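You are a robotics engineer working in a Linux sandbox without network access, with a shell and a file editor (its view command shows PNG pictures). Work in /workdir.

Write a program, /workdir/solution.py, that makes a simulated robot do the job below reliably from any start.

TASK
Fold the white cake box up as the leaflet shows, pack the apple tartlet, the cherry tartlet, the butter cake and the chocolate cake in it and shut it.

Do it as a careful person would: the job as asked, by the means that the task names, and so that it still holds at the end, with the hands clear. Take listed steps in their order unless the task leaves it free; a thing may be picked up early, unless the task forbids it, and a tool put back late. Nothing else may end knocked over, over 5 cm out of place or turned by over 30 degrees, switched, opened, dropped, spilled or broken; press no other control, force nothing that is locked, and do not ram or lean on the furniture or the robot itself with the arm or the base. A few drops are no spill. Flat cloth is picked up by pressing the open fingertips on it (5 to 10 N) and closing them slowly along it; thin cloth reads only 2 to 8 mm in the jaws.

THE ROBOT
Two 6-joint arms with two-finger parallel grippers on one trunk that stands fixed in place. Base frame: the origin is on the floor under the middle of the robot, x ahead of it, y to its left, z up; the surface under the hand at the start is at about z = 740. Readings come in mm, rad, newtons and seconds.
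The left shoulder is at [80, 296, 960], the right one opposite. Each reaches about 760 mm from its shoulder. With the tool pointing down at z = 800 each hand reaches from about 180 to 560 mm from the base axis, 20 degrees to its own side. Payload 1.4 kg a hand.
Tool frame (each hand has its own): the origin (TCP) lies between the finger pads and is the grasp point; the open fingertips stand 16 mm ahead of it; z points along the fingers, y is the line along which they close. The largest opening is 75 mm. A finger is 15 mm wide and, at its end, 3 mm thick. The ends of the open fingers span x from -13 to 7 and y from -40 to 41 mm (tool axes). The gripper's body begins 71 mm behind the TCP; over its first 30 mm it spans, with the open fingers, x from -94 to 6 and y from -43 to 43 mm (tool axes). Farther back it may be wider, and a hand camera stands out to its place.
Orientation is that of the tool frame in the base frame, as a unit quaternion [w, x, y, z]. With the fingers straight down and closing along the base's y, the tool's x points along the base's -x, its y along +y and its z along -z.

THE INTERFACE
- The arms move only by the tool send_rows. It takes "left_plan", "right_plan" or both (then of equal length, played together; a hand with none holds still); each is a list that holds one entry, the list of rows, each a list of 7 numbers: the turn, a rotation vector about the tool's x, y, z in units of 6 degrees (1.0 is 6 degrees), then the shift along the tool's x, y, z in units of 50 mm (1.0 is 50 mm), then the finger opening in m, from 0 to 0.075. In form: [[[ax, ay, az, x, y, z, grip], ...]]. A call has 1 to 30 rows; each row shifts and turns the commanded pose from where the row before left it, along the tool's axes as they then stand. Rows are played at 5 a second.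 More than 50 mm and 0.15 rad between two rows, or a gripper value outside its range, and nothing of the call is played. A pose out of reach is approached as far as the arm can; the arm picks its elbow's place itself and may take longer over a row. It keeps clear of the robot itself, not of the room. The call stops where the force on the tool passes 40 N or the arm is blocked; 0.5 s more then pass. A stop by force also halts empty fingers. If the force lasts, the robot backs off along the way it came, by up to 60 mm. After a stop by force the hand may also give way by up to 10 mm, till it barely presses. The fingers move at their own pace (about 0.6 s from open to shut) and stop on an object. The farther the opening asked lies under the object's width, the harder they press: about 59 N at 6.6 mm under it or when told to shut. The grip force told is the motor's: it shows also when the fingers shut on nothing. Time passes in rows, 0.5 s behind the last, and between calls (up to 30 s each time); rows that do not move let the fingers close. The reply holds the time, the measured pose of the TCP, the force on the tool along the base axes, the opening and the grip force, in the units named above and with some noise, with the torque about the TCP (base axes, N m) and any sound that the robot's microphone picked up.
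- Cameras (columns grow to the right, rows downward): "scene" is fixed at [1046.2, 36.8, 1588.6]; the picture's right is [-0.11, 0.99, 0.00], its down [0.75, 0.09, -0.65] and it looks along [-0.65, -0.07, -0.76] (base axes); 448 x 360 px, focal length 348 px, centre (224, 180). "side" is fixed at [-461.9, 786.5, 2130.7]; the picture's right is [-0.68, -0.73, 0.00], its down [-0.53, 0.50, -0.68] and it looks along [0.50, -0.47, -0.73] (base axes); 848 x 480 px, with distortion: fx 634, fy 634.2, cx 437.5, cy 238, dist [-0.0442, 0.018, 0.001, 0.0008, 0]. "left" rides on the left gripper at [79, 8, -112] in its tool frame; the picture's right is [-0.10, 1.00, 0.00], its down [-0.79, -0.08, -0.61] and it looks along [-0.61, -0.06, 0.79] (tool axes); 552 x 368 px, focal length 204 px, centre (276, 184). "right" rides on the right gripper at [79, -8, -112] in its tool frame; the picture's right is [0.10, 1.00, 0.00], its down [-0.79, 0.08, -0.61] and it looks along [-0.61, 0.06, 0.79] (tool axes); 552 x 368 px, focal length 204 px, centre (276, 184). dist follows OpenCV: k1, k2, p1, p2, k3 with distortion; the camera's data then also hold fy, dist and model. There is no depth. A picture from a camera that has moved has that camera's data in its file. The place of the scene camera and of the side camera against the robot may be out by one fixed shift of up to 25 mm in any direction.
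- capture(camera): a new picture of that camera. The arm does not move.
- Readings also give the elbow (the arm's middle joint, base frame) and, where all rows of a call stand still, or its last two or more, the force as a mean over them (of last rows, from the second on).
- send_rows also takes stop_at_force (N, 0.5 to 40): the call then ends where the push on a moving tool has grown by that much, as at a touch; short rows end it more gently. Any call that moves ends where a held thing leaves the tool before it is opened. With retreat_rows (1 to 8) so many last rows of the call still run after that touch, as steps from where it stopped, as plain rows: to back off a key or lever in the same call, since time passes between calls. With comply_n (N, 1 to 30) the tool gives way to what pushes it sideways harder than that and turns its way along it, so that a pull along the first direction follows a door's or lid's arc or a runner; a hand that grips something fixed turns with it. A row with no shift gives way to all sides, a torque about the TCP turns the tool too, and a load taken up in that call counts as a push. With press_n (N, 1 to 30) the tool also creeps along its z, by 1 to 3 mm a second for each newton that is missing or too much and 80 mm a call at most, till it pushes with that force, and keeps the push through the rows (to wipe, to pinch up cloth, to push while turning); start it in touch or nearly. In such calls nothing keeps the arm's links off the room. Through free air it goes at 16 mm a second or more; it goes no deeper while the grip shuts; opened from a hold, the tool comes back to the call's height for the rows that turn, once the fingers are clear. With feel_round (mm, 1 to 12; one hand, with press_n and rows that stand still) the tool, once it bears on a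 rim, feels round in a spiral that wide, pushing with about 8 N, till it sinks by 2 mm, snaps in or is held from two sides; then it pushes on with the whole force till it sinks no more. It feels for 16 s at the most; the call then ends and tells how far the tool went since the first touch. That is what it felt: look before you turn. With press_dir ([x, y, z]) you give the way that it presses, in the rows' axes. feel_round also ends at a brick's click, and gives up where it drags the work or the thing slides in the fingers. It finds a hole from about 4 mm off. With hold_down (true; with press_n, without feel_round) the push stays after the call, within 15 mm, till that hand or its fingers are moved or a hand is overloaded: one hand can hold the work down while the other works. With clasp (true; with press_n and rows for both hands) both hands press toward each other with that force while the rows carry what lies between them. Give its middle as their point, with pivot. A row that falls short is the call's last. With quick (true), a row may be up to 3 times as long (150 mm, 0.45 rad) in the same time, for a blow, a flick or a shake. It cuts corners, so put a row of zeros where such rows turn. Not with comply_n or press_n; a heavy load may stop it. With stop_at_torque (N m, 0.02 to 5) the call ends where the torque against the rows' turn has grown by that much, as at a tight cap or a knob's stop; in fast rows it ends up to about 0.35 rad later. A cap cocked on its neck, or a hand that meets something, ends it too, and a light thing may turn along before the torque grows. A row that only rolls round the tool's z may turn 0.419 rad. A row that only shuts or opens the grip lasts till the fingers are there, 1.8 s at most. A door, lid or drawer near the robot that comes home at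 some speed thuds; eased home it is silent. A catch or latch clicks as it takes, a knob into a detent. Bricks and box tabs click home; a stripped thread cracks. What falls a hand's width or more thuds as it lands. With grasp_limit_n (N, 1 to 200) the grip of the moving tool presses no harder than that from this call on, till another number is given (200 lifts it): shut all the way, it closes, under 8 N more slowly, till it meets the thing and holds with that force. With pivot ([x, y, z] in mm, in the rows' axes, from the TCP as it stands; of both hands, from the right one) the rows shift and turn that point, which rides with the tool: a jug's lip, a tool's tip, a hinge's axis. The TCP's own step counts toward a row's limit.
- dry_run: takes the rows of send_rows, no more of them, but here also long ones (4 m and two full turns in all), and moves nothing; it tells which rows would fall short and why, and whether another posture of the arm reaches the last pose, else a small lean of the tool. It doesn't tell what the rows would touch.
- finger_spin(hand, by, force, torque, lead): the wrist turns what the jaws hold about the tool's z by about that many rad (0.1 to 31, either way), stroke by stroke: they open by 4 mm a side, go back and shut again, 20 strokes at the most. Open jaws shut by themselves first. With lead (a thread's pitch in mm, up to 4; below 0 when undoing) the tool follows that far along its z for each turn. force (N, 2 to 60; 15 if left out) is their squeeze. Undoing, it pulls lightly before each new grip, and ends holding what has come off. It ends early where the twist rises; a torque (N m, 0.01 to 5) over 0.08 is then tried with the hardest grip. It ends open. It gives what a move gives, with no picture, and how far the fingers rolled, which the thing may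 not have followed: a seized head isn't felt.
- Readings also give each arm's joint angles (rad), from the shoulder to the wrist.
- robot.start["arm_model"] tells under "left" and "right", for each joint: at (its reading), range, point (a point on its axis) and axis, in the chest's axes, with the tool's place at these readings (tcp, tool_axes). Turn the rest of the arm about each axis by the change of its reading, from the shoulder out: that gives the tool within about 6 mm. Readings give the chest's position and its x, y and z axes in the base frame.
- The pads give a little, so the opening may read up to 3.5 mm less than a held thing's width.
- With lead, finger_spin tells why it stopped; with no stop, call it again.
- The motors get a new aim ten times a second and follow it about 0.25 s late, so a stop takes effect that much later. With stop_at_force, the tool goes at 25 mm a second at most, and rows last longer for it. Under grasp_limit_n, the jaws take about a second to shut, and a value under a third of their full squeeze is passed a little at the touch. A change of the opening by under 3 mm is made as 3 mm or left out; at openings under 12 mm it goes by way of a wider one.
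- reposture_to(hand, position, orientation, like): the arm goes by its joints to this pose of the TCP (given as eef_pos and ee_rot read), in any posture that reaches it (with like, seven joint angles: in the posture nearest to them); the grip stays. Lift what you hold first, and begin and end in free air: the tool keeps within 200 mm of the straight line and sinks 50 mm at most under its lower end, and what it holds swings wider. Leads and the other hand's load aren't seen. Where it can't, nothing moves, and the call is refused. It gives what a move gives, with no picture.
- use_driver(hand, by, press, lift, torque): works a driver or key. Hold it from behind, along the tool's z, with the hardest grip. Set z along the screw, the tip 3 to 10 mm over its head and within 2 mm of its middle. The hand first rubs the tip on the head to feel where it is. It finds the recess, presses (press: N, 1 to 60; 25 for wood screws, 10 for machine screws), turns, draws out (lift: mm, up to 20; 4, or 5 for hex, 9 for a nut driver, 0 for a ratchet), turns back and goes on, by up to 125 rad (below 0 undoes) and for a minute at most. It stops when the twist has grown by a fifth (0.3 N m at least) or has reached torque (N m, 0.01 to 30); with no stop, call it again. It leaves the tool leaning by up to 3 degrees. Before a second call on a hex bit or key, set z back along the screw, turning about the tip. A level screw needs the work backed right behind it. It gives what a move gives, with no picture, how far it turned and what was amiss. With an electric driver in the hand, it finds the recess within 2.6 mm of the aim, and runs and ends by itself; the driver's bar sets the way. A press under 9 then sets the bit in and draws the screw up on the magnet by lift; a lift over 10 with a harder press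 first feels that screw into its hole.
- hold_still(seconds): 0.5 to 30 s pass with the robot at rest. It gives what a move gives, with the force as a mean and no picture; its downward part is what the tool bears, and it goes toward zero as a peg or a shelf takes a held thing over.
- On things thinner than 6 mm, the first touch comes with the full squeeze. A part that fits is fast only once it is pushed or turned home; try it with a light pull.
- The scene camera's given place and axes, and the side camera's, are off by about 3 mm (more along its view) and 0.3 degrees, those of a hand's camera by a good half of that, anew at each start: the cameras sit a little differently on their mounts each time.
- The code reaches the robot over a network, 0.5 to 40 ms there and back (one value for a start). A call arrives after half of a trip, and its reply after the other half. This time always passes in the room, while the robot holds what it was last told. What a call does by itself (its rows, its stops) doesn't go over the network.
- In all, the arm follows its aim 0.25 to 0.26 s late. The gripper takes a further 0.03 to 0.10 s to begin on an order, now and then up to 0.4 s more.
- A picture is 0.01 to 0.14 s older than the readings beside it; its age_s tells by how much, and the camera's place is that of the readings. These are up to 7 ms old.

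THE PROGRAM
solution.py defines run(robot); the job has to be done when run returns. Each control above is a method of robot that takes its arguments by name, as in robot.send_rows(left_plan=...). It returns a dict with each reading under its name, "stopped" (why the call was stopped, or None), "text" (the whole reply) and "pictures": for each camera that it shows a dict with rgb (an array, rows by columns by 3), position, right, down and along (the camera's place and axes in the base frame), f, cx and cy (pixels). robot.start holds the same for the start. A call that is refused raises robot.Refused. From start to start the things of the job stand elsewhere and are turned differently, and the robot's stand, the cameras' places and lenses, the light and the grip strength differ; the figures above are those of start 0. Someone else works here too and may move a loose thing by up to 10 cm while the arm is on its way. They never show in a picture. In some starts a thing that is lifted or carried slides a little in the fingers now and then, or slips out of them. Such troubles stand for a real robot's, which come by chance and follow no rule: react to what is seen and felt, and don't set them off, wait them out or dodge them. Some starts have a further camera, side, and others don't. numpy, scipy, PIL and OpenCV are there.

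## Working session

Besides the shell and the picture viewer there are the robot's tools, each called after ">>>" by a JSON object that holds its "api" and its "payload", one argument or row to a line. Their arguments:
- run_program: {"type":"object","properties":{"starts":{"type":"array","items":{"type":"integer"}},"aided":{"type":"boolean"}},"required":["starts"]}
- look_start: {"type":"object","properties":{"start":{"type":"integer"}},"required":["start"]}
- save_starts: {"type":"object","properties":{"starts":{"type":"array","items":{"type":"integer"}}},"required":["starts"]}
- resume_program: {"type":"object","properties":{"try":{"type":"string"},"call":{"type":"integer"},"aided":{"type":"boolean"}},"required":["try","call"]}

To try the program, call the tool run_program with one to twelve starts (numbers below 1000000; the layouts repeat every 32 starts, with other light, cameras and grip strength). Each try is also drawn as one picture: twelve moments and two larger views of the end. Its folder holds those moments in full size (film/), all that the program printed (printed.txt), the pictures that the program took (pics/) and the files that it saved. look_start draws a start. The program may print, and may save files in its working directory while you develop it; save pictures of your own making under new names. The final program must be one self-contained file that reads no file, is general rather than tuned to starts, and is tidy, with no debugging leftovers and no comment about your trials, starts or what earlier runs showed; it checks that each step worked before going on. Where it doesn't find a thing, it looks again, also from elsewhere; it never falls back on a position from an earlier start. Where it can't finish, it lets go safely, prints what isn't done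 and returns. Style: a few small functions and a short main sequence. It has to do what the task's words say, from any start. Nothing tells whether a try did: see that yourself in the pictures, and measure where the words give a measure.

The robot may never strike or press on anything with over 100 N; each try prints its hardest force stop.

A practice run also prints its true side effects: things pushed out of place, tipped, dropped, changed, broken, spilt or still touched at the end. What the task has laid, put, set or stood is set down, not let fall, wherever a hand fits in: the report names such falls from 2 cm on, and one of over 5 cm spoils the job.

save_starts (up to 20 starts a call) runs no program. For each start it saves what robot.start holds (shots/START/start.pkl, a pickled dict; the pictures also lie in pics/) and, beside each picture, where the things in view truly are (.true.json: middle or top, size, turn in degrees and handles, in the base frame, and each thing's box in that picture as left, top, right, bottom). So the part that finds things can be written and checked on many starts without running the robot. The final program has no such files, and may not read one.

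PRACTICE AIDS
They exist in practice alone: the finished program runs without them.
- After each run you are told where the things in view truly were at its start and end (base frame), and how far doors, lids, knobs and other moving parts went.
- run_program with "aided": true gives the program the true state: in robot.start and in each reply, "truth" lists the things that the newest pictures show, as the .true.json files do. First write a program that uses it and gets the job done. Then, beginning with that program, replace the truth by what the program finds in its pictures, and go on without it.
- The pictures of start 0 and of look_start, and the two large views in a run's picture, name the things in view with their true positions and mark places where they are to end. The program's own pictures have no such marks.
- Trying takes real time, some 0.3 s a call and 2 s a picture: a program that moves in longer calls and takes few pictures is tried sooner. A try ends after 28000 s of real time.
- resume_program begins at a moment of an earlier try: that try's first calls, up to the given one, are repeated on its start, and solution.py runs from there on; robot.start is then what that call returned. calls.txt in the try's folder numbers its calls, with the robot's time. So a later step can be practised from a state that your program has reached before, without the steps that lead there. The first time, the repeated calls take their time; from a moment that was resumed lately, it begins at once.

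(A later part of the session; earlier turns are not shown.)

```bash
cd /workdir; grep -h "rolled\|down [0-9]\|drawn\|squeezed" runs/090_*/log.txt | grep -v "^ *\$" | cut -c1-200 | head -70; cat src/dbg.py
```

```text
 244 rolled off [ 3.6 -2.8 -5.3] [-0.6 -0.6 -0. ] F [-0.2  1.7  5.3] w 48.4 0.8 oF [ 0.3 -0.5 14.4] | [421.  -2. 741. -51.   0.] fro=89.8 inn=25.0 lbe=89.1 lfe=92.8 ls=91.2 rbe=91.8 rfe=92.2 rs=90.4 t
 246 down 7.1 off [ 4.7  2.1 -9.5] [ 0.3 -0.7 -0.3] F [-0.5 -0.3  4.6] w 37.4 1.7 oF [-0.   1.2 14.2] | [421.  -2. 741. -51.   0.] fro=90.6 inn=45.3 lbe=89.1 lfe=92.4 ls=91.2 rbe=91.8 rfe=91.8 rs=90.5
 248 squeezed off [2.6 2.1 6.2] [ 0.5 -0.1 -0.2] F [-0.2 -1.4  3.1] w 8.8 22.8 oF [-0.2 -0.6 12.9] | [421.  -2. 741. -52.   0.] fro=90.0 inn=110.3 lbe=89.1 lfe=89.6 ls=88.3 rbe=91.8 rfe=89.6 rs=90.5 t
 281 rolled off [ 1.4 -0.5 -1.6] [ 0.1 -0.3 -0.2] F [1.1 1.4 4.9] w 49.2 1.6 oF [-0.1  1.3 16.7] | [416.  90. 741. -30.   0.] fro=83.8 inn=31.0 lbe=92.2 lfe=89.6 ls=90.2 rbe=91.9 rfe=89.5 rs=90.2 top=
 283 down 13.1 off [ 0.8  2.4 -5.4] [ 0.6 -0.4  0.2] F [-0.4 -2.   4.8] w 36.3 0.8 oF [-1.1  0.4 16.2] | [416.  90. 741. -30.   0.] fro=90.6 inn=37.8 lbe=92.2 lfe=91.4 ls=90.3 rbe=91.9 rfe=91.4 rs=90.
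 287 squeezed off [ 2.1  3.3 -0.5] [ 0.7 -0.8  0. ] F [ 1.3  0.1 -1. ] w 8.6 35.6 oF [-0.2  0.5 17.5] | [416.  91. 741. -30.   0.] fro=90.0 inn=109.5 lbe=92.1 lfe=89.6 ls=88.4 rbe=91.8 rfe=89.6 rs=88.
 238 rolled off [ 0.6 -5.7 -5.1] [-0.7 -0.4  0.4] F [1.6 0.3 5.7] w 48.5 0.8 oF [ 0.2 -1.4 16.3] | [ 398.   56.  741. -159.    0.] fro=88.9 inn=26.5 lbe=88.4 lfe=91.1 ls=90.2 rbe=88.4 rfe=91.5 rs=90.7
 240 down 10.8 off [-1.4 -0.2 -6. ] [0.6 0.1 0.5] F [ 0.4 -1.8  5.4] w 35.9 1.2 oF [ 0.4 -0.5 17.8] | [ 398.   56.  741. -159.    0.] fro=89.5 inn=43.9 lbe=88.4 lfe=90.9 ls=90.2 rbe=88.4 rfe=91.3 rs=9
 244 squeezed off [-2.9  1.  -0.2] [0.4 0.2 0.1] F [-0.9  0.3 -0.8] w 8.5 37.3 oF [ 0.2 -1.2 16.3] | [ 399.   55.  741. -160.    0.] fro=89.9 inn=108.9 lbe=88.3 lfe=89.6 ls=88.4 rbe=88.4 rfe=89.6 rs=8
 325 rolled off [ 0.8  0.7 -0.4] [ 0.3  0.3 -0.7] F [1.1 3.9 5.2] w 48.8 1.3 oF [-0.5  0.4 18.4] | [402.  -2. 741. -30.   0.] fro=85.2 inn=24.6 lbe=88.7 lfe=92.0 ls=90.8 rbe=88.8 rfe=92.5 rs=91.0 top=
 327 down 20.9 off [-0.7  2.2  1.2] [ 0.6  0.7 -0.5] F [-0.2 -1.   6.7] w 36.0 1.4 oF [-0.7 -0.6 18.3] | [402.  -2. 741. -30.   0.] fro=90.6 inn=30.0 lbe=88.7 lfe=92.1 ls=90.3 rbe=88.8 rfe=92.6 rs=90.
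 329 down 5.7 off [-0.2  2.4 -1.9] [ 0.7  0.6 -0.8] F [ 0.3 -0.4  5.1] w 36.0 1.7 oF [-1.2 -0.4 18.5] | [402.  -2. 741. -30.   0.] fro=90.6 inn=46.1 lbe=88.7 lfe=91.8 ls=90.3 rbe=88.8 rfe=91.9 rs=90.4
 331 squeezed off [1.8 2.4 6.1] [ 0.5  0.  -0.2] F [-0.1  1.5 -0.5] w 8.2 57.6 oF [-2.1  0.7 18.6] | [403.  -2. 741. -30.   0.] fro=90.0 inn=109.8 lbe=88.7 lfe=89.6 ls=88.4 rbe=88.7 rfe=89.6 rs=88.4 t
 263 rolled off [-0.2 -6.8 -7.5] [-1.2  0.1  1. ] F [-1.2  4.   4.2] w 49.0 1.9 oF [-1.3 -1.8 19.4] | [470.  65. 741. -77.   0.] fro=87.9 inn=33.9 lbe=89.2 lfe=89.5 ls=91.0 rbe=88.9 rfe=89.5 rs=91.0 t
 267 squeezed off [ 6.   3.2 -0.6] [ 0.6 -0.9 -0. ] F [0.6 0.5 0.5] w 8.7 37.1 oF [-1.7 -1.2 19.9] | [471.  65. 741. -77.   0.] fro=89.9 inn=108.0 lbe=89.1 lfe=89.6 ls=88.4 rbe=88.9 rfe=89.6 rs=88.4 t
 247 rolled off [ 0.8 -1.4 -1.8] [ 0.2 -0.6 -0.6] F [0.3 2.5 4.2] w 48.8 1.7 oF [-0.1 -0.9 16.9] | [419. -13. 741. -51.   0.] fro=86.8 inn=22.4 lbe=88.7 lfe=90.8 ls=90.4 rbe=92.0 rfe=89.4 rs=89.5 top=
 249 down 14.6 off [ 0.2 -1.8 -3.6] [ 0.  -0.6 -0.8] F [ 0.1 -0.7  6.1] w 36.3 1.9 oF [ 0.6  0.3 16.7] | [419. -13. 741. -51.   0.] fro=88.8 inn=40.1 lbe=88.7 lfe=90.5 ls=90.1 rbe=92.0 rfe=89.6 rs=90.
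 253 squeezed off [ 0.9  0.4 -0.6] [ 0.4 -0.9 -0.5] F [-0.1  0.7 -0.4] w 8.8 19.6 oF [ 0.3 -0.7 17.2] | [419. -12. 741. -51.   0.] fro=90.0 inn=108.2 lbe=88.7 lfe=89.6 ls=88.4 rbe=92.0 rfe=89.6 rs=88.
 289 rolled off [ 2.5 -1.  -3.1] [ 0.1 -0.5 -0.3] F [-0.1  3.6  4.5] w 49.3 1.8 oF [-0.3 -1.2 13.6] | [415.   1. 741. -49.   0.] fro=86.7 inn=22.3 lbe=91.4 lfe=90.3 ls=90.2 rbe=91.0 rfe=89.4 rs=90.3 t
 291 down 12.3 off [ 2.8  0.2 -6.5] [ 0.  -0.8 -0.5] F [ 0.2 -1.   4.8] w 36.0 1.7 oF [-0.1 -1.6 14.8] | [415.   1. 741. -49.   0.] fro=90.5 inn=40.3 lbe=91.4 lfe=90.2 ls=90.2 rbe=91.0 rfe=90.0 rs=90.
 295 squeezed off [ 3.7  1.3 -0.7] [ 0.4 -0.8 -0.2] F [ 0.1  0.2 -0.8] w 8.5 33.9 oF [-1.1  0.2 14. ] | [416.   1. 741. -49.   0.] fro=89.9 inn=108.2 lbe=91.4 lfe=89.6 ls=88.4 rbe=91.0 rfe=89.6 rs=90.
 288 rolled off [0.6 1.7 0.4] [ 0.9 -0.2  0. ] F [0.1 3.7 6.5] w 48.9 2.1 oF [-3.7  0.4 16.7] | [393. -12. 741. -39.   0.] fro=83.3 inn=25.4 lbe=91.3 lfe=89.2 ls=89.9 rbe=89.0 rfe=89.2 rs=89.9 top=88.
 290 down 17.2 off [-0.3  3.5 -2.8] [ 1.3 -0.2  0.2] F [ 0.3 -0.4  5.8] w 36.3 1.5 oF [-3.2  0.5 17.1] | [393. -12. 741. -39.   0.] fro=90.5 inn=34.0 lbe=91.3 lfe=90.0 ls=90.0 rbe=89.0 rfe=91.0 rs=90.
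 294 squeezed off [ 2.8  4.  -0.2] [ 1.2 -0.7  0. ] F [ 0.   1.5 -0.6] w 8.7 33.2 oF [-2.4  0.2 17. ] | [393. -12. 741. -39.   0.] fro=89.9 inn=109.1 lbe=91.3 lfe=89.6 ls=90.0 rbe=89.0 rfe=89.6 rs=88.
 289 rolled off [ 1.3 -1.9  0.3] [0.1 0.  0. ] F [-0.1  3.1  6.9] w 48.8 1.2 oF [ 1.8 -0.6 14.4] | [ 407.   39.  741. -141.    0.] fro=87.2 inn=21.1 lbe=91.8 lfe=94.2 ls=91.7 rbe=88.9 rfe=89.9 rs=89.6
 291 down 15.6 off [ 1.7  1.1 -4.5] [ 0.6  0.  -0.1] F [ 0.4 -1.   4.9] w 36.0 2.2 oF [ 0.9 -1.1 14.1] | [ 407.   39.  741. -141.    0.] fro=89.4 inn=39.2 lbe=91.8 lfe=91.6 ls=90.8 rbe=88.9 rfe=90.1 r
 295 squeezed off [-0.4  2.8  1.2] [ 0.7  0.5 -0. ] F [0.4 1.4 0.6] w 8.6 37.4 oF [ 1.6 -0.6 15. ] | [ 408.   39.  741. -141.    0.] fro=90.0 inn=110.0 lbe=91.8 lfe=89.6 ls=88.4 rbe=88.8 rfe=89.6 rs=8
 251 rolled off [-1.1  2.4  5.1] [ 0.3  0.  -0.4] F [ 1.2  3.5 11. ] w 48.5 0.6 oF [ 0.8  0.1 17.4] | [414.   5. 741. -51.   0.] fro=74.1 inn=13.0 lbe=89.0 lfe=88.7 ls=90.0 rbe=88.7 rfe=88.7 rs=90.0 t
 253 down 38.5 off [-1.7 -5.3 16.6] [-1.5  0.4 -0.7] F [ 1.8 -2.9 20.2] w 35.3 0.0 oF [ 1.4 -0.1 17.6] | [414.   5. 741. -51.   0.] fro=76.4 inn=14.7 lbe=89.0 lfe=89.8 ls=90.1 rbe=88.7 rfe=89.8 rs=90.
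 255 drawn 40.5 off [-1.5  7.2 18.6] [ 1.5  0.2 -0.5] F [ 0.9 -1.8 14.6] w 16.3 2.7 oF [ 0.3 -0.1 18. ] | [414.   5. 741. -51.   0.] fro=90.7 inn=3.3 lbe=89.0 lfe=94.0 ls=88.9 rbe=88.7 rfe=94.0 rs=88.
 258 down 40.8 off [-1.4  7.3 11. ] [ 1.1 -0.3 -0.4] F [ 0.8  0.3 15.1] w 35.5 0.1 oF [ 0.2 -0.8 17.9] | [414.   5. 741. -51.   0.] fro=90.6 inn=5.0 lbe=89.0 lfe=93.2 ls=88.7 rbe=88.7 rfe=92.5 rs=88.8
 260 drawn 40.7 off [-1.2  7.9 10.9] [ 1.9 -0.4 -0.3] F [ 0.3 -1.5 12.3] w 15.7 2.2 oF [ 0.9 -1.5 18.1] | [414.   5. 741. -51.   0.] fro=90.6 inn=2.9 lbe=89.0 lfe=92.2 ls=88.9 rbe=88.7 rfe=92.3 rs=88.
 263 down 40.4 off [-0.4  7.3 10.7] [ 1.  -0.3 -0.5] F [ 0.1  0.  17.4] w 36.1 0.1 oF [ 0.4  0.  16.9] | [414.   5. 741. -51.   0.] fro=90.6 inn=4.3 lbe=89.0 lfe=91.5 ls=88.9 rbe=88.7 rfe=91.4 rs=88.9
 265 drawn 40.6 off [ 0.   7.2 10.9] [ 1.7 -0.4 -0.4] F [ 0.1 -0.8 14. ] w 15.2 1.3 oF [-0.1 -1.1 18. ] | [414.   5. 741. -51.   0.] fro=90.6 inn=2.5 lbe=89.0 lfe=91.4 ls=89.0 rbe=88.7 rfe=91.3 rs=89.
 268 down 40.6 off [-0.4  6.6  9.3] [ 1.2 -0.4 -0.3] F [ 0.6  0.1 17.9] w 35.7 0.0 oF [ 1.   0.5 17.3] | [414.   5. 741. -51.   0.] fro=90.6 inn=4.9 lbe=89.0 lfe=91.0 ls=88.9 rbe=88.7 rfe=91.0 rs=88.9
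 270 drawn 40.8 off [-0.4  7.   9.5] [ 1.4 -0.5 -0.3] F [ 1.3 -0.9 13.8] w 15.8 1.2 oF [ 0.3 -0.4 18.1] | [414.   5. 741. -51.   0.] fro=90.6 inn=3.0 lbe=89.0 lfe=90.9 ls=89.1 rbe=88.7 rfe=90.9 rs=89.
 273 down 40.4 off [-0.5  6.3  9.7] [ 1.1 -0.8 -0.4] F [ 0.7 -0.3 20.5] w 36.2 0.0 oF [ 0.6 -0.4 16.8] | [414.   5. 741. -51.   0.] fro=90.5 inn=5.0 lbe=89.0 lfe=90.0 ls=89.0 rbe=88.7 rfe=90.0 rs=89.0
 275 drawn 40.6 off [0.5 6.9 9.9] [ 1.5 -0.8 -0.4] F [-0.1 -0.9 15.7] w 15.6 1.5 oF [ 0.6 -0.6 17.6] | [414.   5. 741. -51.   0.] fro=90.5 inn=3.0 lbe=89.0 lfe=90.0 ls=89.1 rbe=88.7 rfe=90.0 rs=89.1 t
 309 rolled off [  6.1 -35.3 -20.6] [-7.6 -1.8  0.2] F [-0.1  1.1  0.3] w 46.7 0.1 oF [ 0.3 -0.6 17.1] | [414.   6. 741. -51.   0.] fro=40.7 lbe=89.0 lfe=87.3 ls=84.3 rbe=88.8 rfe=85.2 rs=82.0 top=50.
 346 rolled off [  1.2 -38.2 -19.4] [-7.9 -0.9  0.1] F [-0.2  1.5  1.3] w 48.4 0.1 oF [-0.9 -0.2 16.5] | [418.  11. 741. -51.   0.] fro=41.1 lbe=88.9 lfe=87.2 ls=84.1 rbe=88.7 rfe=87.4 rs=80.8 top=50.
 350 squeezed off [ 1.8 -2.8 13.8] [-0.4 -0.9  0.1] F [ 1.2 -1.5  8.1] w 4.2 9.3 oF [-0.9 -0.  18.1] | [419.  12. 741. -51.   0.] fro=86.2 inn=-5.5 lbe=88.9 lfe=89.0 ls=84.0 rbe=88.7 rfe=88.8 rs=80.8 
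 354 squeezed off [ 1.5 -0.8 14.3] [-0.1 -0.6  0.1] F [ 0.2 -1.5  6.8] w 2.4 33.9 oF [-1.8  0.5 17.8] | [419.  12. 741. -51.   0.] fro=89.3 inn=-5.2 lbe=88.9 lfe=89.5 ls=84.0 rbe=88.7 rfe=89.6 rs=80.4
 390 rolled off [  3.5 -37.2 -19.8] [-7.9 -1.1  0.3] F [-0.7  0.4  1.5] w 48.3 0.0 oF [ 0.3  1.6 18. ] | [416.  14. 741. -51.   0.] fro=49.3 lbe=88.9 lfe=87.3 ls=83.9 rbe=88.7 rfe=86.0 rs=81.3 top=39.
 395 squeezed off [ 3.9 20.8 14.5] [ 4.8 -0.9 -0.8] F [ 0.5 -4.   8.4] w 2.1 54.2 oF [-0.6 -0.6  0.7] | [438.  29. 741. -52.   0.] fro=84.8 inn=-3.1 lbe=88.9 lfe=88.8 ls=83.8 rbe=88.6 rfe=88.5 rs=81.1
 399 squeezed off [ 3.6 39.5 15.3] [ 8.6 -0.3 -0.9] F [0.8 1.8 1.7] w 2.2 53.8 oF [0.  0.4 1.2] | [455.  42. 741. -52.   0.] fro=80.5 inn=-3.9 lbe=88.5 lfe=88.0 ls=83.7 rbe=88.3 rfe=86.5 rs=74.3 top=8
 404 squeezed off [ 0.8 37.6 14.4] [ 8.2 -0.3 -0.6] F [0.3 2.2 4. ] w 2.2 54.0 oF [-0.  -0.2  0.6] | [458.  37. 741. -52.   0.] fro=80.7 inn=-3.1 lbe=88.4 lfe=88.0 ls=83.6 rbe=88.2 rfe=88.2 rs=84.4 to
 438 rolled off [ -0.2 -32.  -20.3] [-6.7  0.1 -0. ] F [-0.4 -0.2  0.9] w 47.3 0.3 oF [ 1.3  1.4 16.8] | [446.  32. 741. -51.   0.] fro=47.1 lbe=88.3 lfe=87.3 ls=83.5 rbe=88.1 rfe=81.9 rs=84.4 top=35.
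 442 squeezed off [-0.5  2.8 14.3] [0.9 0.1 0.6] F [ 0.2 -2.   5.9] w 5.6 39.6 oF [ 0.1  0.9 17.3] | [446.  32. 741. -51.   0.] fro=89.4 inn=2.4 lbe=88.3 lfe=89.5 ls=83.5 rbe=88.1 rfe=89.3 rs=74.0 top
 507 rolled off [  3.9 -38.7 -24.6] [-8.5 -1.2  0.2] F [0.6 1.6 0.7] w 48.3 0.5 oF [ 1.6  2.3 16.2] | [463.  42. 741. -49.   0.] fro=46.2 lbe=87.9 lfe=87.3 ls=83.1 rbe=87.5 rfe=84.8 rs=69.6 top=27.7
 512 squeezed off [ 2.4 34.2 15.1] [ 8.1 -0.4 -0.9] F [0.1 0.3 2.6] w 2.1 53.8 oF [-0.   0.6  1.8] | [495.  68. 741. -50.   0.] fro=81.4 inn=-2.8 lbe=87.7 lfe=88.1 ls=83.0 rbe=87.4 rfe=86.2 rs=69.6 to
 518 squeezed off [ 3.  34.9 14.3] [ 7.5 -0.2 -0.3] F [-0.7 -0.7  3.8] w 2.1 53.7 oF [-0.3 -0.2 -0.7] | [501.  64. 741. -49.   0.] fro=81.8 inn=-2.7 lbe=87.6 lfe=88.1 ls=82.8 rbe=87.3 rfe=88.0 rs=82.2
 524 squeezed off [ 0.6 31.4 14.3] [ 7.2 -0.1 -0.2] F [-0.1  0.3  4.7] w 2.1 54.1 oF [-0.8  0.8  1. ] | [499.  60. 742. -49.   0.] fro=81.9 inn=-2.8 lbe=87.5 lfe=88.1 ls=82.7 rbe=87.2 rfe=88.4 rs=84.5
 558 rolled off [ -2.6 -33.5 -26.9] [-7.3  0.1  0.3] F [-0.4  2.3  1.3] w 47.9 0.5 oF [-0.7  0.1 16.5] | [491.  57. 741. -49.   0.] fro=49.8 lbe=87.5 lfe=87.3 ls=82.7 rbe=87.2 rfe=82.5 rs=84.4 top=27.
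 562 squeezed off [-3.5  1.4 16.4] [ 0.8 -0.   0.5] F [-0.1  1.   4.9] w 5.1 53.7 oF [ 0.4 -0.  17. ] | [491.  57. 741. -49.   0.] fro=90.0 inn=-3.8 lbe=87.5 lfe=89.6 ls=82.6 rbe=87.2 rfe=89.5 rs=77.7
 634 rolled off [-1.1  6.4  4.4] [1.4 0.3 0.4] F [-2.1 -6.2  8.8] w 40.4 1.3 oF [ 0.6 -0.2 16.9] | [402.  -1. 741. -30.   0.] fro=92.6 lbe=87.4 lfe=107.3 ls=80.8 rbe=87.0 rfe=98.0 rs=72.3 top=22.2
 636 down 40.2 off [-1.2  4.7 15.2] [ 0.8 -0.2  0.6] F [ 1.1 -0.2 17.7] w 36.6 0.9 oF [ 0.1 -0.3 16.8] | [402.   0. 741. -30.   0.] fro=91.5 lbe=87.4 lfe=97.7 ls=80.7 rbe=87.0 rfe=96.4 rs=72.3 top=22.
 638 drawn 40.6 off [-0.2  3.6 15.6] [ 0.7 -0.4  0.5] F [ 0.7  0.  14.6] w 13.8 1.9 oF [-0.7  0.2 17.1] | [402.   0. 741. -30.   0.] fro=92.0 inn=-3.6 lbe=87.4 lfe=100.5 ls=80.2 rbe=87.0 rfe=95.4 rs=7
 641 down 14.8 off [  2.6  -6.9 -14.2] [-2.  -0.8  0.5] F [ 1.5 -1.8  6.8] w 35.8 0.9 oF [ 0.2  1.4 15.9] | [402.   0. 741. -30.   0.] fro=77.5 lbe=87.4 lfe=87.3 ls=80.2 rbe=87.0 rfe=88.0 rs=72.5 top=
 643 down 4.3 off [  2.  -25.7   1.6] [-5.4 -0.5  0.3] F [ 1.5 -7.2 13. ] w 36.3 4.0 oF [-0.6  0.9 16.1] | [402.   0. 741. -30.   0.] fro=50.9 inn=2.4 lbe=87.4 lfe=87.3 ls=80.2 rbe=87.0 rfe=88.0 rs=72
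 645 squeezed off [ 2.4  2.  16.7] [ 0.8 -0.2  0.6] F [ 0.7 -1.2  5.1] w 5.3 45.3 oF [ 0.4  0.7 16.8] | [402.   0. 741. -30.   0.] fro=89.9 inn=3.0 lbe=87.4 lfe=89.6 ls=80.2 rbe=87.0 rfe=89.5 rs=68.1
 707 rolled off [ -2.8 -31.  -19.6] [-6.9  0.2 -0.4] F [-0.2  0.9  0.5] w 47.0 0.0 oF [ 2.  -0.4 17.3] | [415.  16. 741. -29.   0.] fro=52.8 lbe=87.3 lfe=87.3 ls=80.1 rbe=86.9 rfe=85.6 rs=70.0 top=25.
 709 down 6.4 off [  0.7 -25.    4.3] [-4.8 -0.4 -0.4] F [-0.3 -4.1 10. ] w 36.5 2.9 oF [ 0.8  0.1 18.1] | [415.  16. 741. -29.   0.] fro=55.6 inn=2.4 lbe=87.3 lfe=87.3 ls=80.1 rbe=86.9 rfe=81.8 rs=70
 711 squeezed off [ 1.6 -0.1 16.6] [ 0.9 -0.1  0.3] F [ 0.2 -0.4  5.3] w 5.3 37.2 oF [ 2.5  1.1 17.3] | [415.  16. 741. -29.   0.] fro=89.9 inn=3.3 lbe=87.3 lfe=89.6 ls=80.1 rbe=86.9 rfe=89.5 rs=69.2
 307 rolled off [ 1.6 -2.4 -7.5] [-0.6 -0.5  0. ] F [0.5 2.2 4.1] w 48.8 0.7 oF [ 0.   0.4 16.2] | [391. -24. 741. -41.   0.] fro=88.8 inn=30.3 lbe=91.6 lfe=90.9 ls=90.2 rbe=88.7 rfe=91.2 rs=90.5 top=
 310 down 1.8 off [  0.2   3.9 -10.9] [ 1.3 -0.1  0.2] F [-0.3 -0.6  0.4] w 36.2 2.7 oF [0.9 0.4 0.6] | [392. -21. 742. -41.   0.] fro=86.9 inn=74.3 lbe=91.6 lfe=89.3 ls=87.8 rbe=88.7 rfe=89.3 rs=87.8
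 313 squeezed off [ 2.2 13.8 -0.1] [ 2.9 -0.6  0.1] F [ 0.3  2.5 -1.8] w 8.6 43.6 oF [-0.8  1.1  1.7] | [398. -14. 743. -40.   1.] fro=89.8 inn=107.1 lbe=91.3 lfe=89.6 ls=88.4 rbe=95.4 rfe=89.6 rs=88.
 291 rolled off [-0.3 -1.6 -5.9] [ 0.3 -0.2 -0.6] F [1.1 2.6 3.8] w 48.6 0.8 oF [ 0.5 -0.4 16.6] | [365.  22. 741. -31.   0.] fro=87.0 inn=30.1 lbe=89.0 lfe=90.4 ls=90.3 rbe=92.0 rfe=89.5 rs=90.2 top=
 293 down 5.8 off [-1.3  0.8 -8.3] [ 0.2  0.1 -0.7] F [ 0.2 -0.2  5.1] w 36.1 1.7 oF [-0.2 -0.4 16.5] | [365.  22. 741. -31.   0.] fro=90.5 inn=45.8 lbe=89.0 lfe=90.3 ls=90.1 rbe=92.0 rfe=90.2 rs=90.1
 295 squeezed off [0.8 2.1 4.2] [ 0.9 -0.4 -0.1] F [ 0.1 -0.3  3. ] w 8.4 42.3 oF [ 1.   0.8 15.7] | [366.  22. 741. -30.   0.] fro=90.0 inn=110.8 lbe=89.0 lfe=89.6 ls=88.6 rbe=92.0 rfe=89.6 rs=88.7 t
import pickle
np.set_printoptions(precision=1, suppress=True, linewidth=190)
def log(*a):
    print(*[round(float(v), 1) if isinstance(v, (float, np.floating)) else v for v in a], file=open('log.txt', 'a'))
NAMES = {'front wall': 'front', 'wall top': 'top', 'inner wall': 'inner', 'back wall': 'back', 'lid flap': 'flap', 'right lid wing': 'right wing', 'left lid wing': 'left wing'}
def true_angles(tr):
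    return {NAMES.get(t['name'][15:], t['name'][15:]): t['now'] for t in tr or [] if 'now' in t}
def true_box(tr):
    for t in tr or []:
        if t['name'] == 'white cake box': return np.array([*t['centre'], t['yaw'], t['tilt']])
def short(k): return ''.join(w[0] for w in k.split()) + ('' if ' ' in k else k[1:3])
def brief(a):
    return ' '.join(short(k) + f'={v:.1f}' for k, v in sorted(a.items()) if abs(v) > 1.6)
def record(rig, view, C, S, free, fit):
    n = rig.robot.calls
    pickle.dump(dict(pic=view.pic, C=C, S=S, free=free, angles=dict(rig.angles), truth=rig.truth, place=rig.place.copy(), pose=view.pose), open(f'look{n:03d}.pkl', 'wb'))
    ta = true_angles(rig.truth)
    log(f'  look{n}', *getattr(view, 'stats', ()), *((fit[0], ' '.join(f"{short(k)}:{fit[2][k]:.0f}~{fit[3][k]:.0f}/{ta.get(k, 0):.0f}" for k in free if free[k] > 2.4 or abs(fit[2][k] - ta.get(k, fit[2][k])) > 4), 'BELIED' * int(view.belies(nudge(C, fit[0]), fit[2]))) if fit else ['none']))
def truth_now(rig, cam):
    rig.truth = rig.robot.capture(camera=cam).get('truth')
def peek(rig, tag, arm, cam=None):
    truth_now(rig, cam or arm.name); B = inv(rig.box)
    a, c = apply(B @ arm.true(), TIP), apply(B @ arm.true(arm.aim), TIP)
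    log(f' {rig.robot.calls}', tag, 'off', a - c, np.degrees(rotvec((B @ arm.true())[:3, :3] @ (B @ arm.true(arm.aim))[:3, :3].T)), 'F', B[:3, :3] @ arm.force, 'w', arm.width, rig.reply[arm.name + '_grip_force'], 'oF', B[:3, :3] @ rig.other(arm).force,
        '|', true_box(rig.truth), brief(true_angles(rig.truth)), *rig.robot.heard); rig.robot.heard.clear()
def save(rig, name):
    d = {k: v for k, v in rig.__dict__.items() if k not in ('robot', 'reply', 'view', 'last', 'eyes')}
    d['arms'] = [a.__dict__ for a in rig.arms]; d['holder'] = rig.holder and rig.holder.name
    d['calls'] = rig.robot.calls
    pickle.dump(d, open(name + '.pkl', 'wb'))
    log('SAVED', name, 'at call', rig.robot.calls)
class Count:
    def __init__(self, robot, n=0):
        self.r, self.calls, self.start, self.Refused = robot, n, robot.start, robot.Refused
        self.heard = []
    def __getattr__(self, k):
        def f(**kw):
            self.calls += 1
            r = getattr(self.r, k)(**kw)
            self.heard += [f'{key}={v}' for key, v in r.items() if not key.startswith(('left', 'right', 'chest')) and key not in ('t', 'text', 'pictures', 'truth', 'stops so far', 'stopped') and v and not key.startswith('stopped')]
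            return r
        return f
def load(robot, f):
    d = pickle.load(open('/workdir/runs/' + f + '.pkl', 'rb'))
    rig = Rig.__new__(Rig)
    rig.__dict__.update(d)
    rig.robot = robot and Count(robot, d['calls'])
    rig.arms = []
    for a in d['arms']:
        arm = Arm.__new__(Arm); arm.load = NO_LOAD; arm.white = np.zeros(3); arm.__dict__.update(a); rig.arms.append(arm)
    rig.holder = {a.name: a for a in rig.arms}.get(d['holder'])
    rig.__dict__.setdefault('tall', []); rig.__dict__.setdefault('low', list(d.get('things', {}).values())); rig.__dict__.setdefault('table', None)
    for k, v in dict(doubt={}, tries=0, lost=False).items(): rig.__dict__.setdefault(k, v)
    start = pickle.load(open('/workdir/shots/0/start.pkl', 'rb')); rig.eyes = {}
    for arm in rig.arms:
        arm.__dict__.setdefault('beyond', arm.aim); rig.eyes[arm] = rig.view(Arm(start, arm.name), start)
    rig.reply = robot and robot.start; rig.__dict__.setdefault('force', 0)
    return rig
def true_things(rig, start):
    import json, glob
    th = {t['name']: t for f in glob.glob(f'/workdir/shots/{start % 32}/pics/*.true.json') for t in json.load(open(f))['things']}
    rig.place = np.array([*th['white cake box']['centre'][:2], th['white cake box']['yaw']])
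    for pair in (('apple tartlet', 'cherry tartlet'), ('butter cake', 'chocolate cake')):
        a, b = (np.array(th[n]['centre'][:2]) for n in pair)
        rig.low.append(block(on_table(*(a + b) / 2, np.degrees(np.arctan2(*(b - a)[::-1]))), (-88, -48, 0), (88, 48, 28)))
def cheat(rig, cam='scene'):
    truth_now(rig, cam); a = true_angles(rig.truth); rig.angles.update(a); log('  cheat', true_box(rig.truth), brief(a))

def begin(robot):
    """A rig placed by the true positions of the layout that the start's truth matches."""
    import json, glob
    rig = Rig(Count(robot))
    tb = true_box(robot.start['truth'])
    def dist(n):
        for f in glob.glob(f'/workdir/shots/{n}/pics/*.true.json'):
            b = true_box(json.load(open(f))['things'])
            if b is not None: return np.abs(b - tb).sum()
    rig.layout = min(range(32), key=dist)
    true_things(rig, rig.layout)
    return rig
def why(rig, option, others=()):
    arm, out = option[0], {}
    for i, (T, width, scene, *_) in enumerate(option[2]):
        q = arm.joints(T); fingers, hand, links, hull = arm.balls(q, width, T); body = np.r_[hand, links]; things = [*STAND, *rig.tall, *rig.low]
        sl = np.degrees(np.r_[np.minimum(q - arm.range[:, 0], arm.range[:, 1] - q), q[2] - 0.45])
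        parts = {f'J{sl.argmin() + 1}': 2.5 * sl.min(), 'body-things': room(body, [TOP, *things]) - 5, 'body-box': room(body, scene[0]) - 5, 'fing-things': room(fingers, things) - 3, 'fing-box': 4 * room(fingers, scene[1]),
                 'fing-table': 4 * (min(fingers[:, 2] - fingers[:, 3]) - TABLE + 7), 'self': apart(body[:len(HAND)], body[len(HAND) + 4:]) + 10, 'stand': room(hull, STAND) - 10}
        if len(others): parts.update({'other': apart(hull, others) - 15})
        for k, v in parts.items():
            if v < out.get(k, (20,))[0]: out[k] = round(v), i
    return out
def whynot(rig, options, others=(), n=6):
    rows = [(o, why(rig, o, others)) for o in options]
    rows.sort(key=lambda r: -min([v[0] for v in r[1].values()], default=20))
    for o, w in rows[:n]: print(o[0].name, round(o[1], 1), w)
    return [r[0] for r in rows]
def note_views(rig, views):
    pickle.dump(dict(views=[(v.pic, v.pose) for v in views], place=rig.place, angles=rig.angles), open(f'views{rig.robot.calls:03d}.pkl', 'wb'))
    log('survey', rig.place, true_box(rig.truth), 'low', len(rig.low), 'tall', len(rig.tall))
def true_cakes(rig):
    B = inv(on_table(*true_box(rig.truth)[[0, 1, 3]])) if true_box(rig.truth) is not None else np.eye(4)
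    return [(t['name'][:4], apply(B, t['centre']).round(), t.get('tilt')) for t in rig.truth or [] if t['name'].endswith(('tartlet', 'cake'))]
def note_cake(rig, view, top):
    pickle.dump(dict(pic=view.pic, pose=view.pose, truth=rig.truth, top=top), open(f'cake{rig.robot.calls:03d}.pkl', 'wb'))

def harmless(f):
    def g(*a, **k):
        try: return f(*a, **k)
        except Exception as e: log('DEBUG ERROR', f.__name__, repr(e))
    return g
record, peek, save, note_views, true_cakes, note_cake = map(harmless, (record, peek, save, note_views, true_cakes, note_cake))

def work(rig, steps):
    left = list(itertools.dropwhile(lambda step: achieve(rig, step), steps))
    with contextlib.suppress(Trouble):
        rig.clear()
    for action, part, _ in left:
        print('Not done:', action.__name__.replace('_', ' '), part)
```

```bash
cd /workdir; for d in runs/073_* runs/079_* runs/083_* runs/090_*; do grep -m1 " rolled " $d/log.txt | sed -E "s#.*off (\[[^]]*\]).*F (\[[^]]*\]) w.*(fro=[0-9.]+).*(inn=[0-9.-]+).*(top=[0-9.]+).*#$(basename $d) \1 \2 \3 \5 \4#" | tr '\n' ' '; echo "drawn $(grep -c ' drawn ' $d/log.txt) rolled $(grep -c ' rolled ' $d/log.txt)"; done
```

```text
073_start1257 [ 0.1 -0.9  0.9] [0.  1.5 7.9] fro=90.1 top=85.8 inn=26.0 drawn 0 rolled 1
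073_start1602 [3.3 0.5 4.2] [ 1.   1.9 10.5] fro=90.8 top=85.5 inn=18.1 drawn 0 rolled 3
073_start1648 [-1.3 -2.4 -6.5] [-1.5  5.2  2.8] fro=87.6 top=96.7 inn=27.6 drawn 0 rolled 1
073_start1681 [ 1.5 -5.6 -5.1] [-0.4  2.5  5.3] fro=88.7 top=97.8 inn=26.1 drawn 0 rolled 1
073_start1715 [ 1.6 -0.2 -0.9] [0.  2.6 6.7] fro=82.7 top=86.3 inn=29.8 drawn 0 rolled 1
073_start1748 [0.9 2.  8.5] [ 0.5  1.5 11.3] fro=91.3 top=53.2 inn=45.4 drawn 0 rolled 1
073_start1782 [ 1.7  3.9 -3.9] [1.  3.5 3.1] fro=87.4 top=97.0 inn=20.0 drawn 0 rolled 1
073_start1816 [3.  2.4 0.8] [0.7 4.1 8.2] fro=87.3 top=89.3 inn=22.6 drawn 0 rolled 1
073_start1849 [-0.4  1.  -5.1] [-1.6  4.2  4.4] fro=86.0 top=90.7 inn=29.6 drawn 0 rolled 1
073_start1882 [-6.6 -0.1 -1.9] [-0.2  2.   5.6] fro=86.7 top=94.2 inn=18.6 drawn 0 rolled 1
073_start1916 [-0.5 -1.7 -4.7] [1.3 3.3 4.6] fro=87.0 top=93.2 inn=29.1 drawn 0 rolled 1
073_start1951 [ 0.4  1.4 -3.3] [-0.8  3.1  4.8] fro=85.9 top=91.6 inn=26.0 drawn 0 rolled 1
079_start2016 [ 2.  -3.7 -7.3] [-1.4  3.5  5.2] fro=89.2 top=98.1 inn=29.8 drawn 0 rolled 1
079_start2049 [ 1.7 -5.2 -9.7] [-0.1  3.3  4.7] fro=88.4 top=97.8 inn=33.9 drawn 0 rolled 1
079_start2083 [ 2.4  0.6 -6.4] [-0.4  0.8  5.7] fro=87.0 top=93.0 inn=29.8 drawn 0 rolled 1
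drawn 0 rolled 0
079_start2149 [ 4.5  1.9 -2.4] [-0.5  4.2  5.3] fro=84.7 top=89.9 inn=26.2 drawn 0 rolled 1
079_start2183 [-2.9 -2.8 -7.3] [1.5 2.7 4.9] fro=87.8 top=97.9 inn=27.3 drawn 0 rolled 1
079_start2216 [2.3 1.3 0.2] [0.8 2.7 7.7] fro=86.3 top=91.8 inn=22.2 drawn 0 rolled 1
079_start2251 [-0.8 -0.6  2.3] [0.1 4.6 7.5] fro=80.8 top=87.1 inn=25.5 drawn 0 rolled 1
079_start2284 [ 1.2 -7.7 -7.7] [-0.9  2.3  5.4] fro=89.0 top=97.9 inn=31.7 drawn 0 rolled 1
079_start2317 [ 4.3  2.1 -0.5] [-0.3  2.9  5.9] fro=83.3 top=89.7 inn=22.8 drawn 0 rolled 1
079_start2357 [ 2.1 -6.7 -2.3] [1.4 1.4 6.5] fro=88.5 top=97.3 inn=24.1 drawn 0 rolled 1
079_start2397 [-3.7  3.2 -1.1] [-0.4  3.4  4.3] fro=83.7 top=91.6 inn=18.4 drawn 0 rolled 1
083_start2116 [-1.9 -3.7 -9. ] [-0.7  4.8  2.4] fro=87.8 top=97.4 inn=31.0 drawn 0 rolled 1
083_start2251 [-1.5  2.4 -1.7] [0.8 4.3 4.8] fro=86.5 top=92.5 inn=24.7 drawn 0 rolled 1
083_start2406 [-0.8  2.4  1. ] [0.4 3.4 6.9] fro=83.6 top=90.9 inn=20.1 drawn 0 rolled 1
083_start2442 [-1.8  1.6 -5. ] [0.4 4.  5.3] fro=85.6 top=90.8 inn=27.6 drawn 0 rolled 1
083_start2478 [-1.8  0.9  7.7] [-0.   2.1  9.1] fro=91.1 top=53.1 inn=48.4 drawn 0 rolled 1
083_start2511 [ 2.1 -8.  -8.5] [-2.4  3.2  4.7] fro=88.9 top=97.8 inn=37.3 drawn 0 rolled 1
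083_start2546 [2.5 2.4 9.4] [-0.1  2.   9.8] fro=91.3 top=52.8 inn=46.2 drawn 0 rolled 1
083_start2583 [ 4.8 -4.5 -5.8] [-0.2  3.4  5.9] fro=89.1 top=97.9 inn=26.1 drawn 0 rolled 1
083_start2619 [ 2.5 -0.3 -4.3] [0.2 3.6 4.4] fro=87.0 top=93.2 inn=29.4 drawn 0 rolled 1
083_start2654 [ 4.1  0.1 -7.5] [-0.7  1.3  3.9] fro=87.8 top=97.7 inn=29.0 drawn 0 rolled 1
083_start2658 [ 2.8 -7.2 -7.8] [-1.1  2.4  6. ] fro=88.3 top=97.1 inn=34.2 drawn 0 rolled 1
083_start2697 [-1.1 -1.1 -6.1] [-0.4  3.1  4. ] fro=86.8 top=92.4 inn=29.2 drawn 0 rolled 1
090_start3316 [ 3.6 -2.8 -5.3] [-0.2  1.7  5.3] fro=89.8 top=98.1 inn=25.0 drawn 0 rolled 1
090_start5010 [ 1.4 -0.5 -1.6] [1.1 1.4 4.9] fro=83.8 top=86.9 inn=31.0 drawn 0 rolled 1
090_start5018 [ 0.6 -5.7 -5.1] [1.6 0.3 5.7] fro=88.9 top=97.8 inn=26.5 drawn 0 rolled 1
090_start5033 [ 0.8  0.7 -0.4] [1.1 3.9 5.2] fro=85.2 top=91.0 inn=24.6 drawn 0 rolled 1
090_start5038 [-0.2 -6.8 -7.5] [-1.2  4.   4.2] fro=87.9 top=97.7 inn=33.9 drawn 0 rolled 1
090_start5044 [ 0.8 -1.4 -1.8] [0.3 2.5 4.2] fro=86.8 top=93.7 inn=22.4 drawn 0 rolled 1
090_start5045 [ 2.5 -1.  -3.1] [-0.1  3.6  4.5] fro=86.7 top=93.9 inn=22.3 drawn 0 rolled 1
090_start5052 [0.6 1.7 0.4] [0.1 3.7 6.5] fro=83.3 top=88.7 inn=25.4 drawn 0 rolled 1
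090_start5061 [ 1.3 -1.9  0.3] [-0.1  3.1  6.9] fro=87.2 top=94.5 inn=21.1 drawn 0 rolled 1
090_start5064 [-1.1  2.4  5.1] [ 1.2  3.5 11. ] fro=74.1 top=93.8 inn=13.0 drawn 6 rolled 9
090_start5078 [ 1.6 -2.4 -7.5] [0.5 2.2 4.1] fro=88.8 top=97.7 inn=30.3 drawn 0 rolled 1
090_start5086 [-0.3 -1.6 -5.9] [1.1 2.6 3.8] fro=87.0 top=93.0 inn=30.1 drawn 0 rolled 1
```

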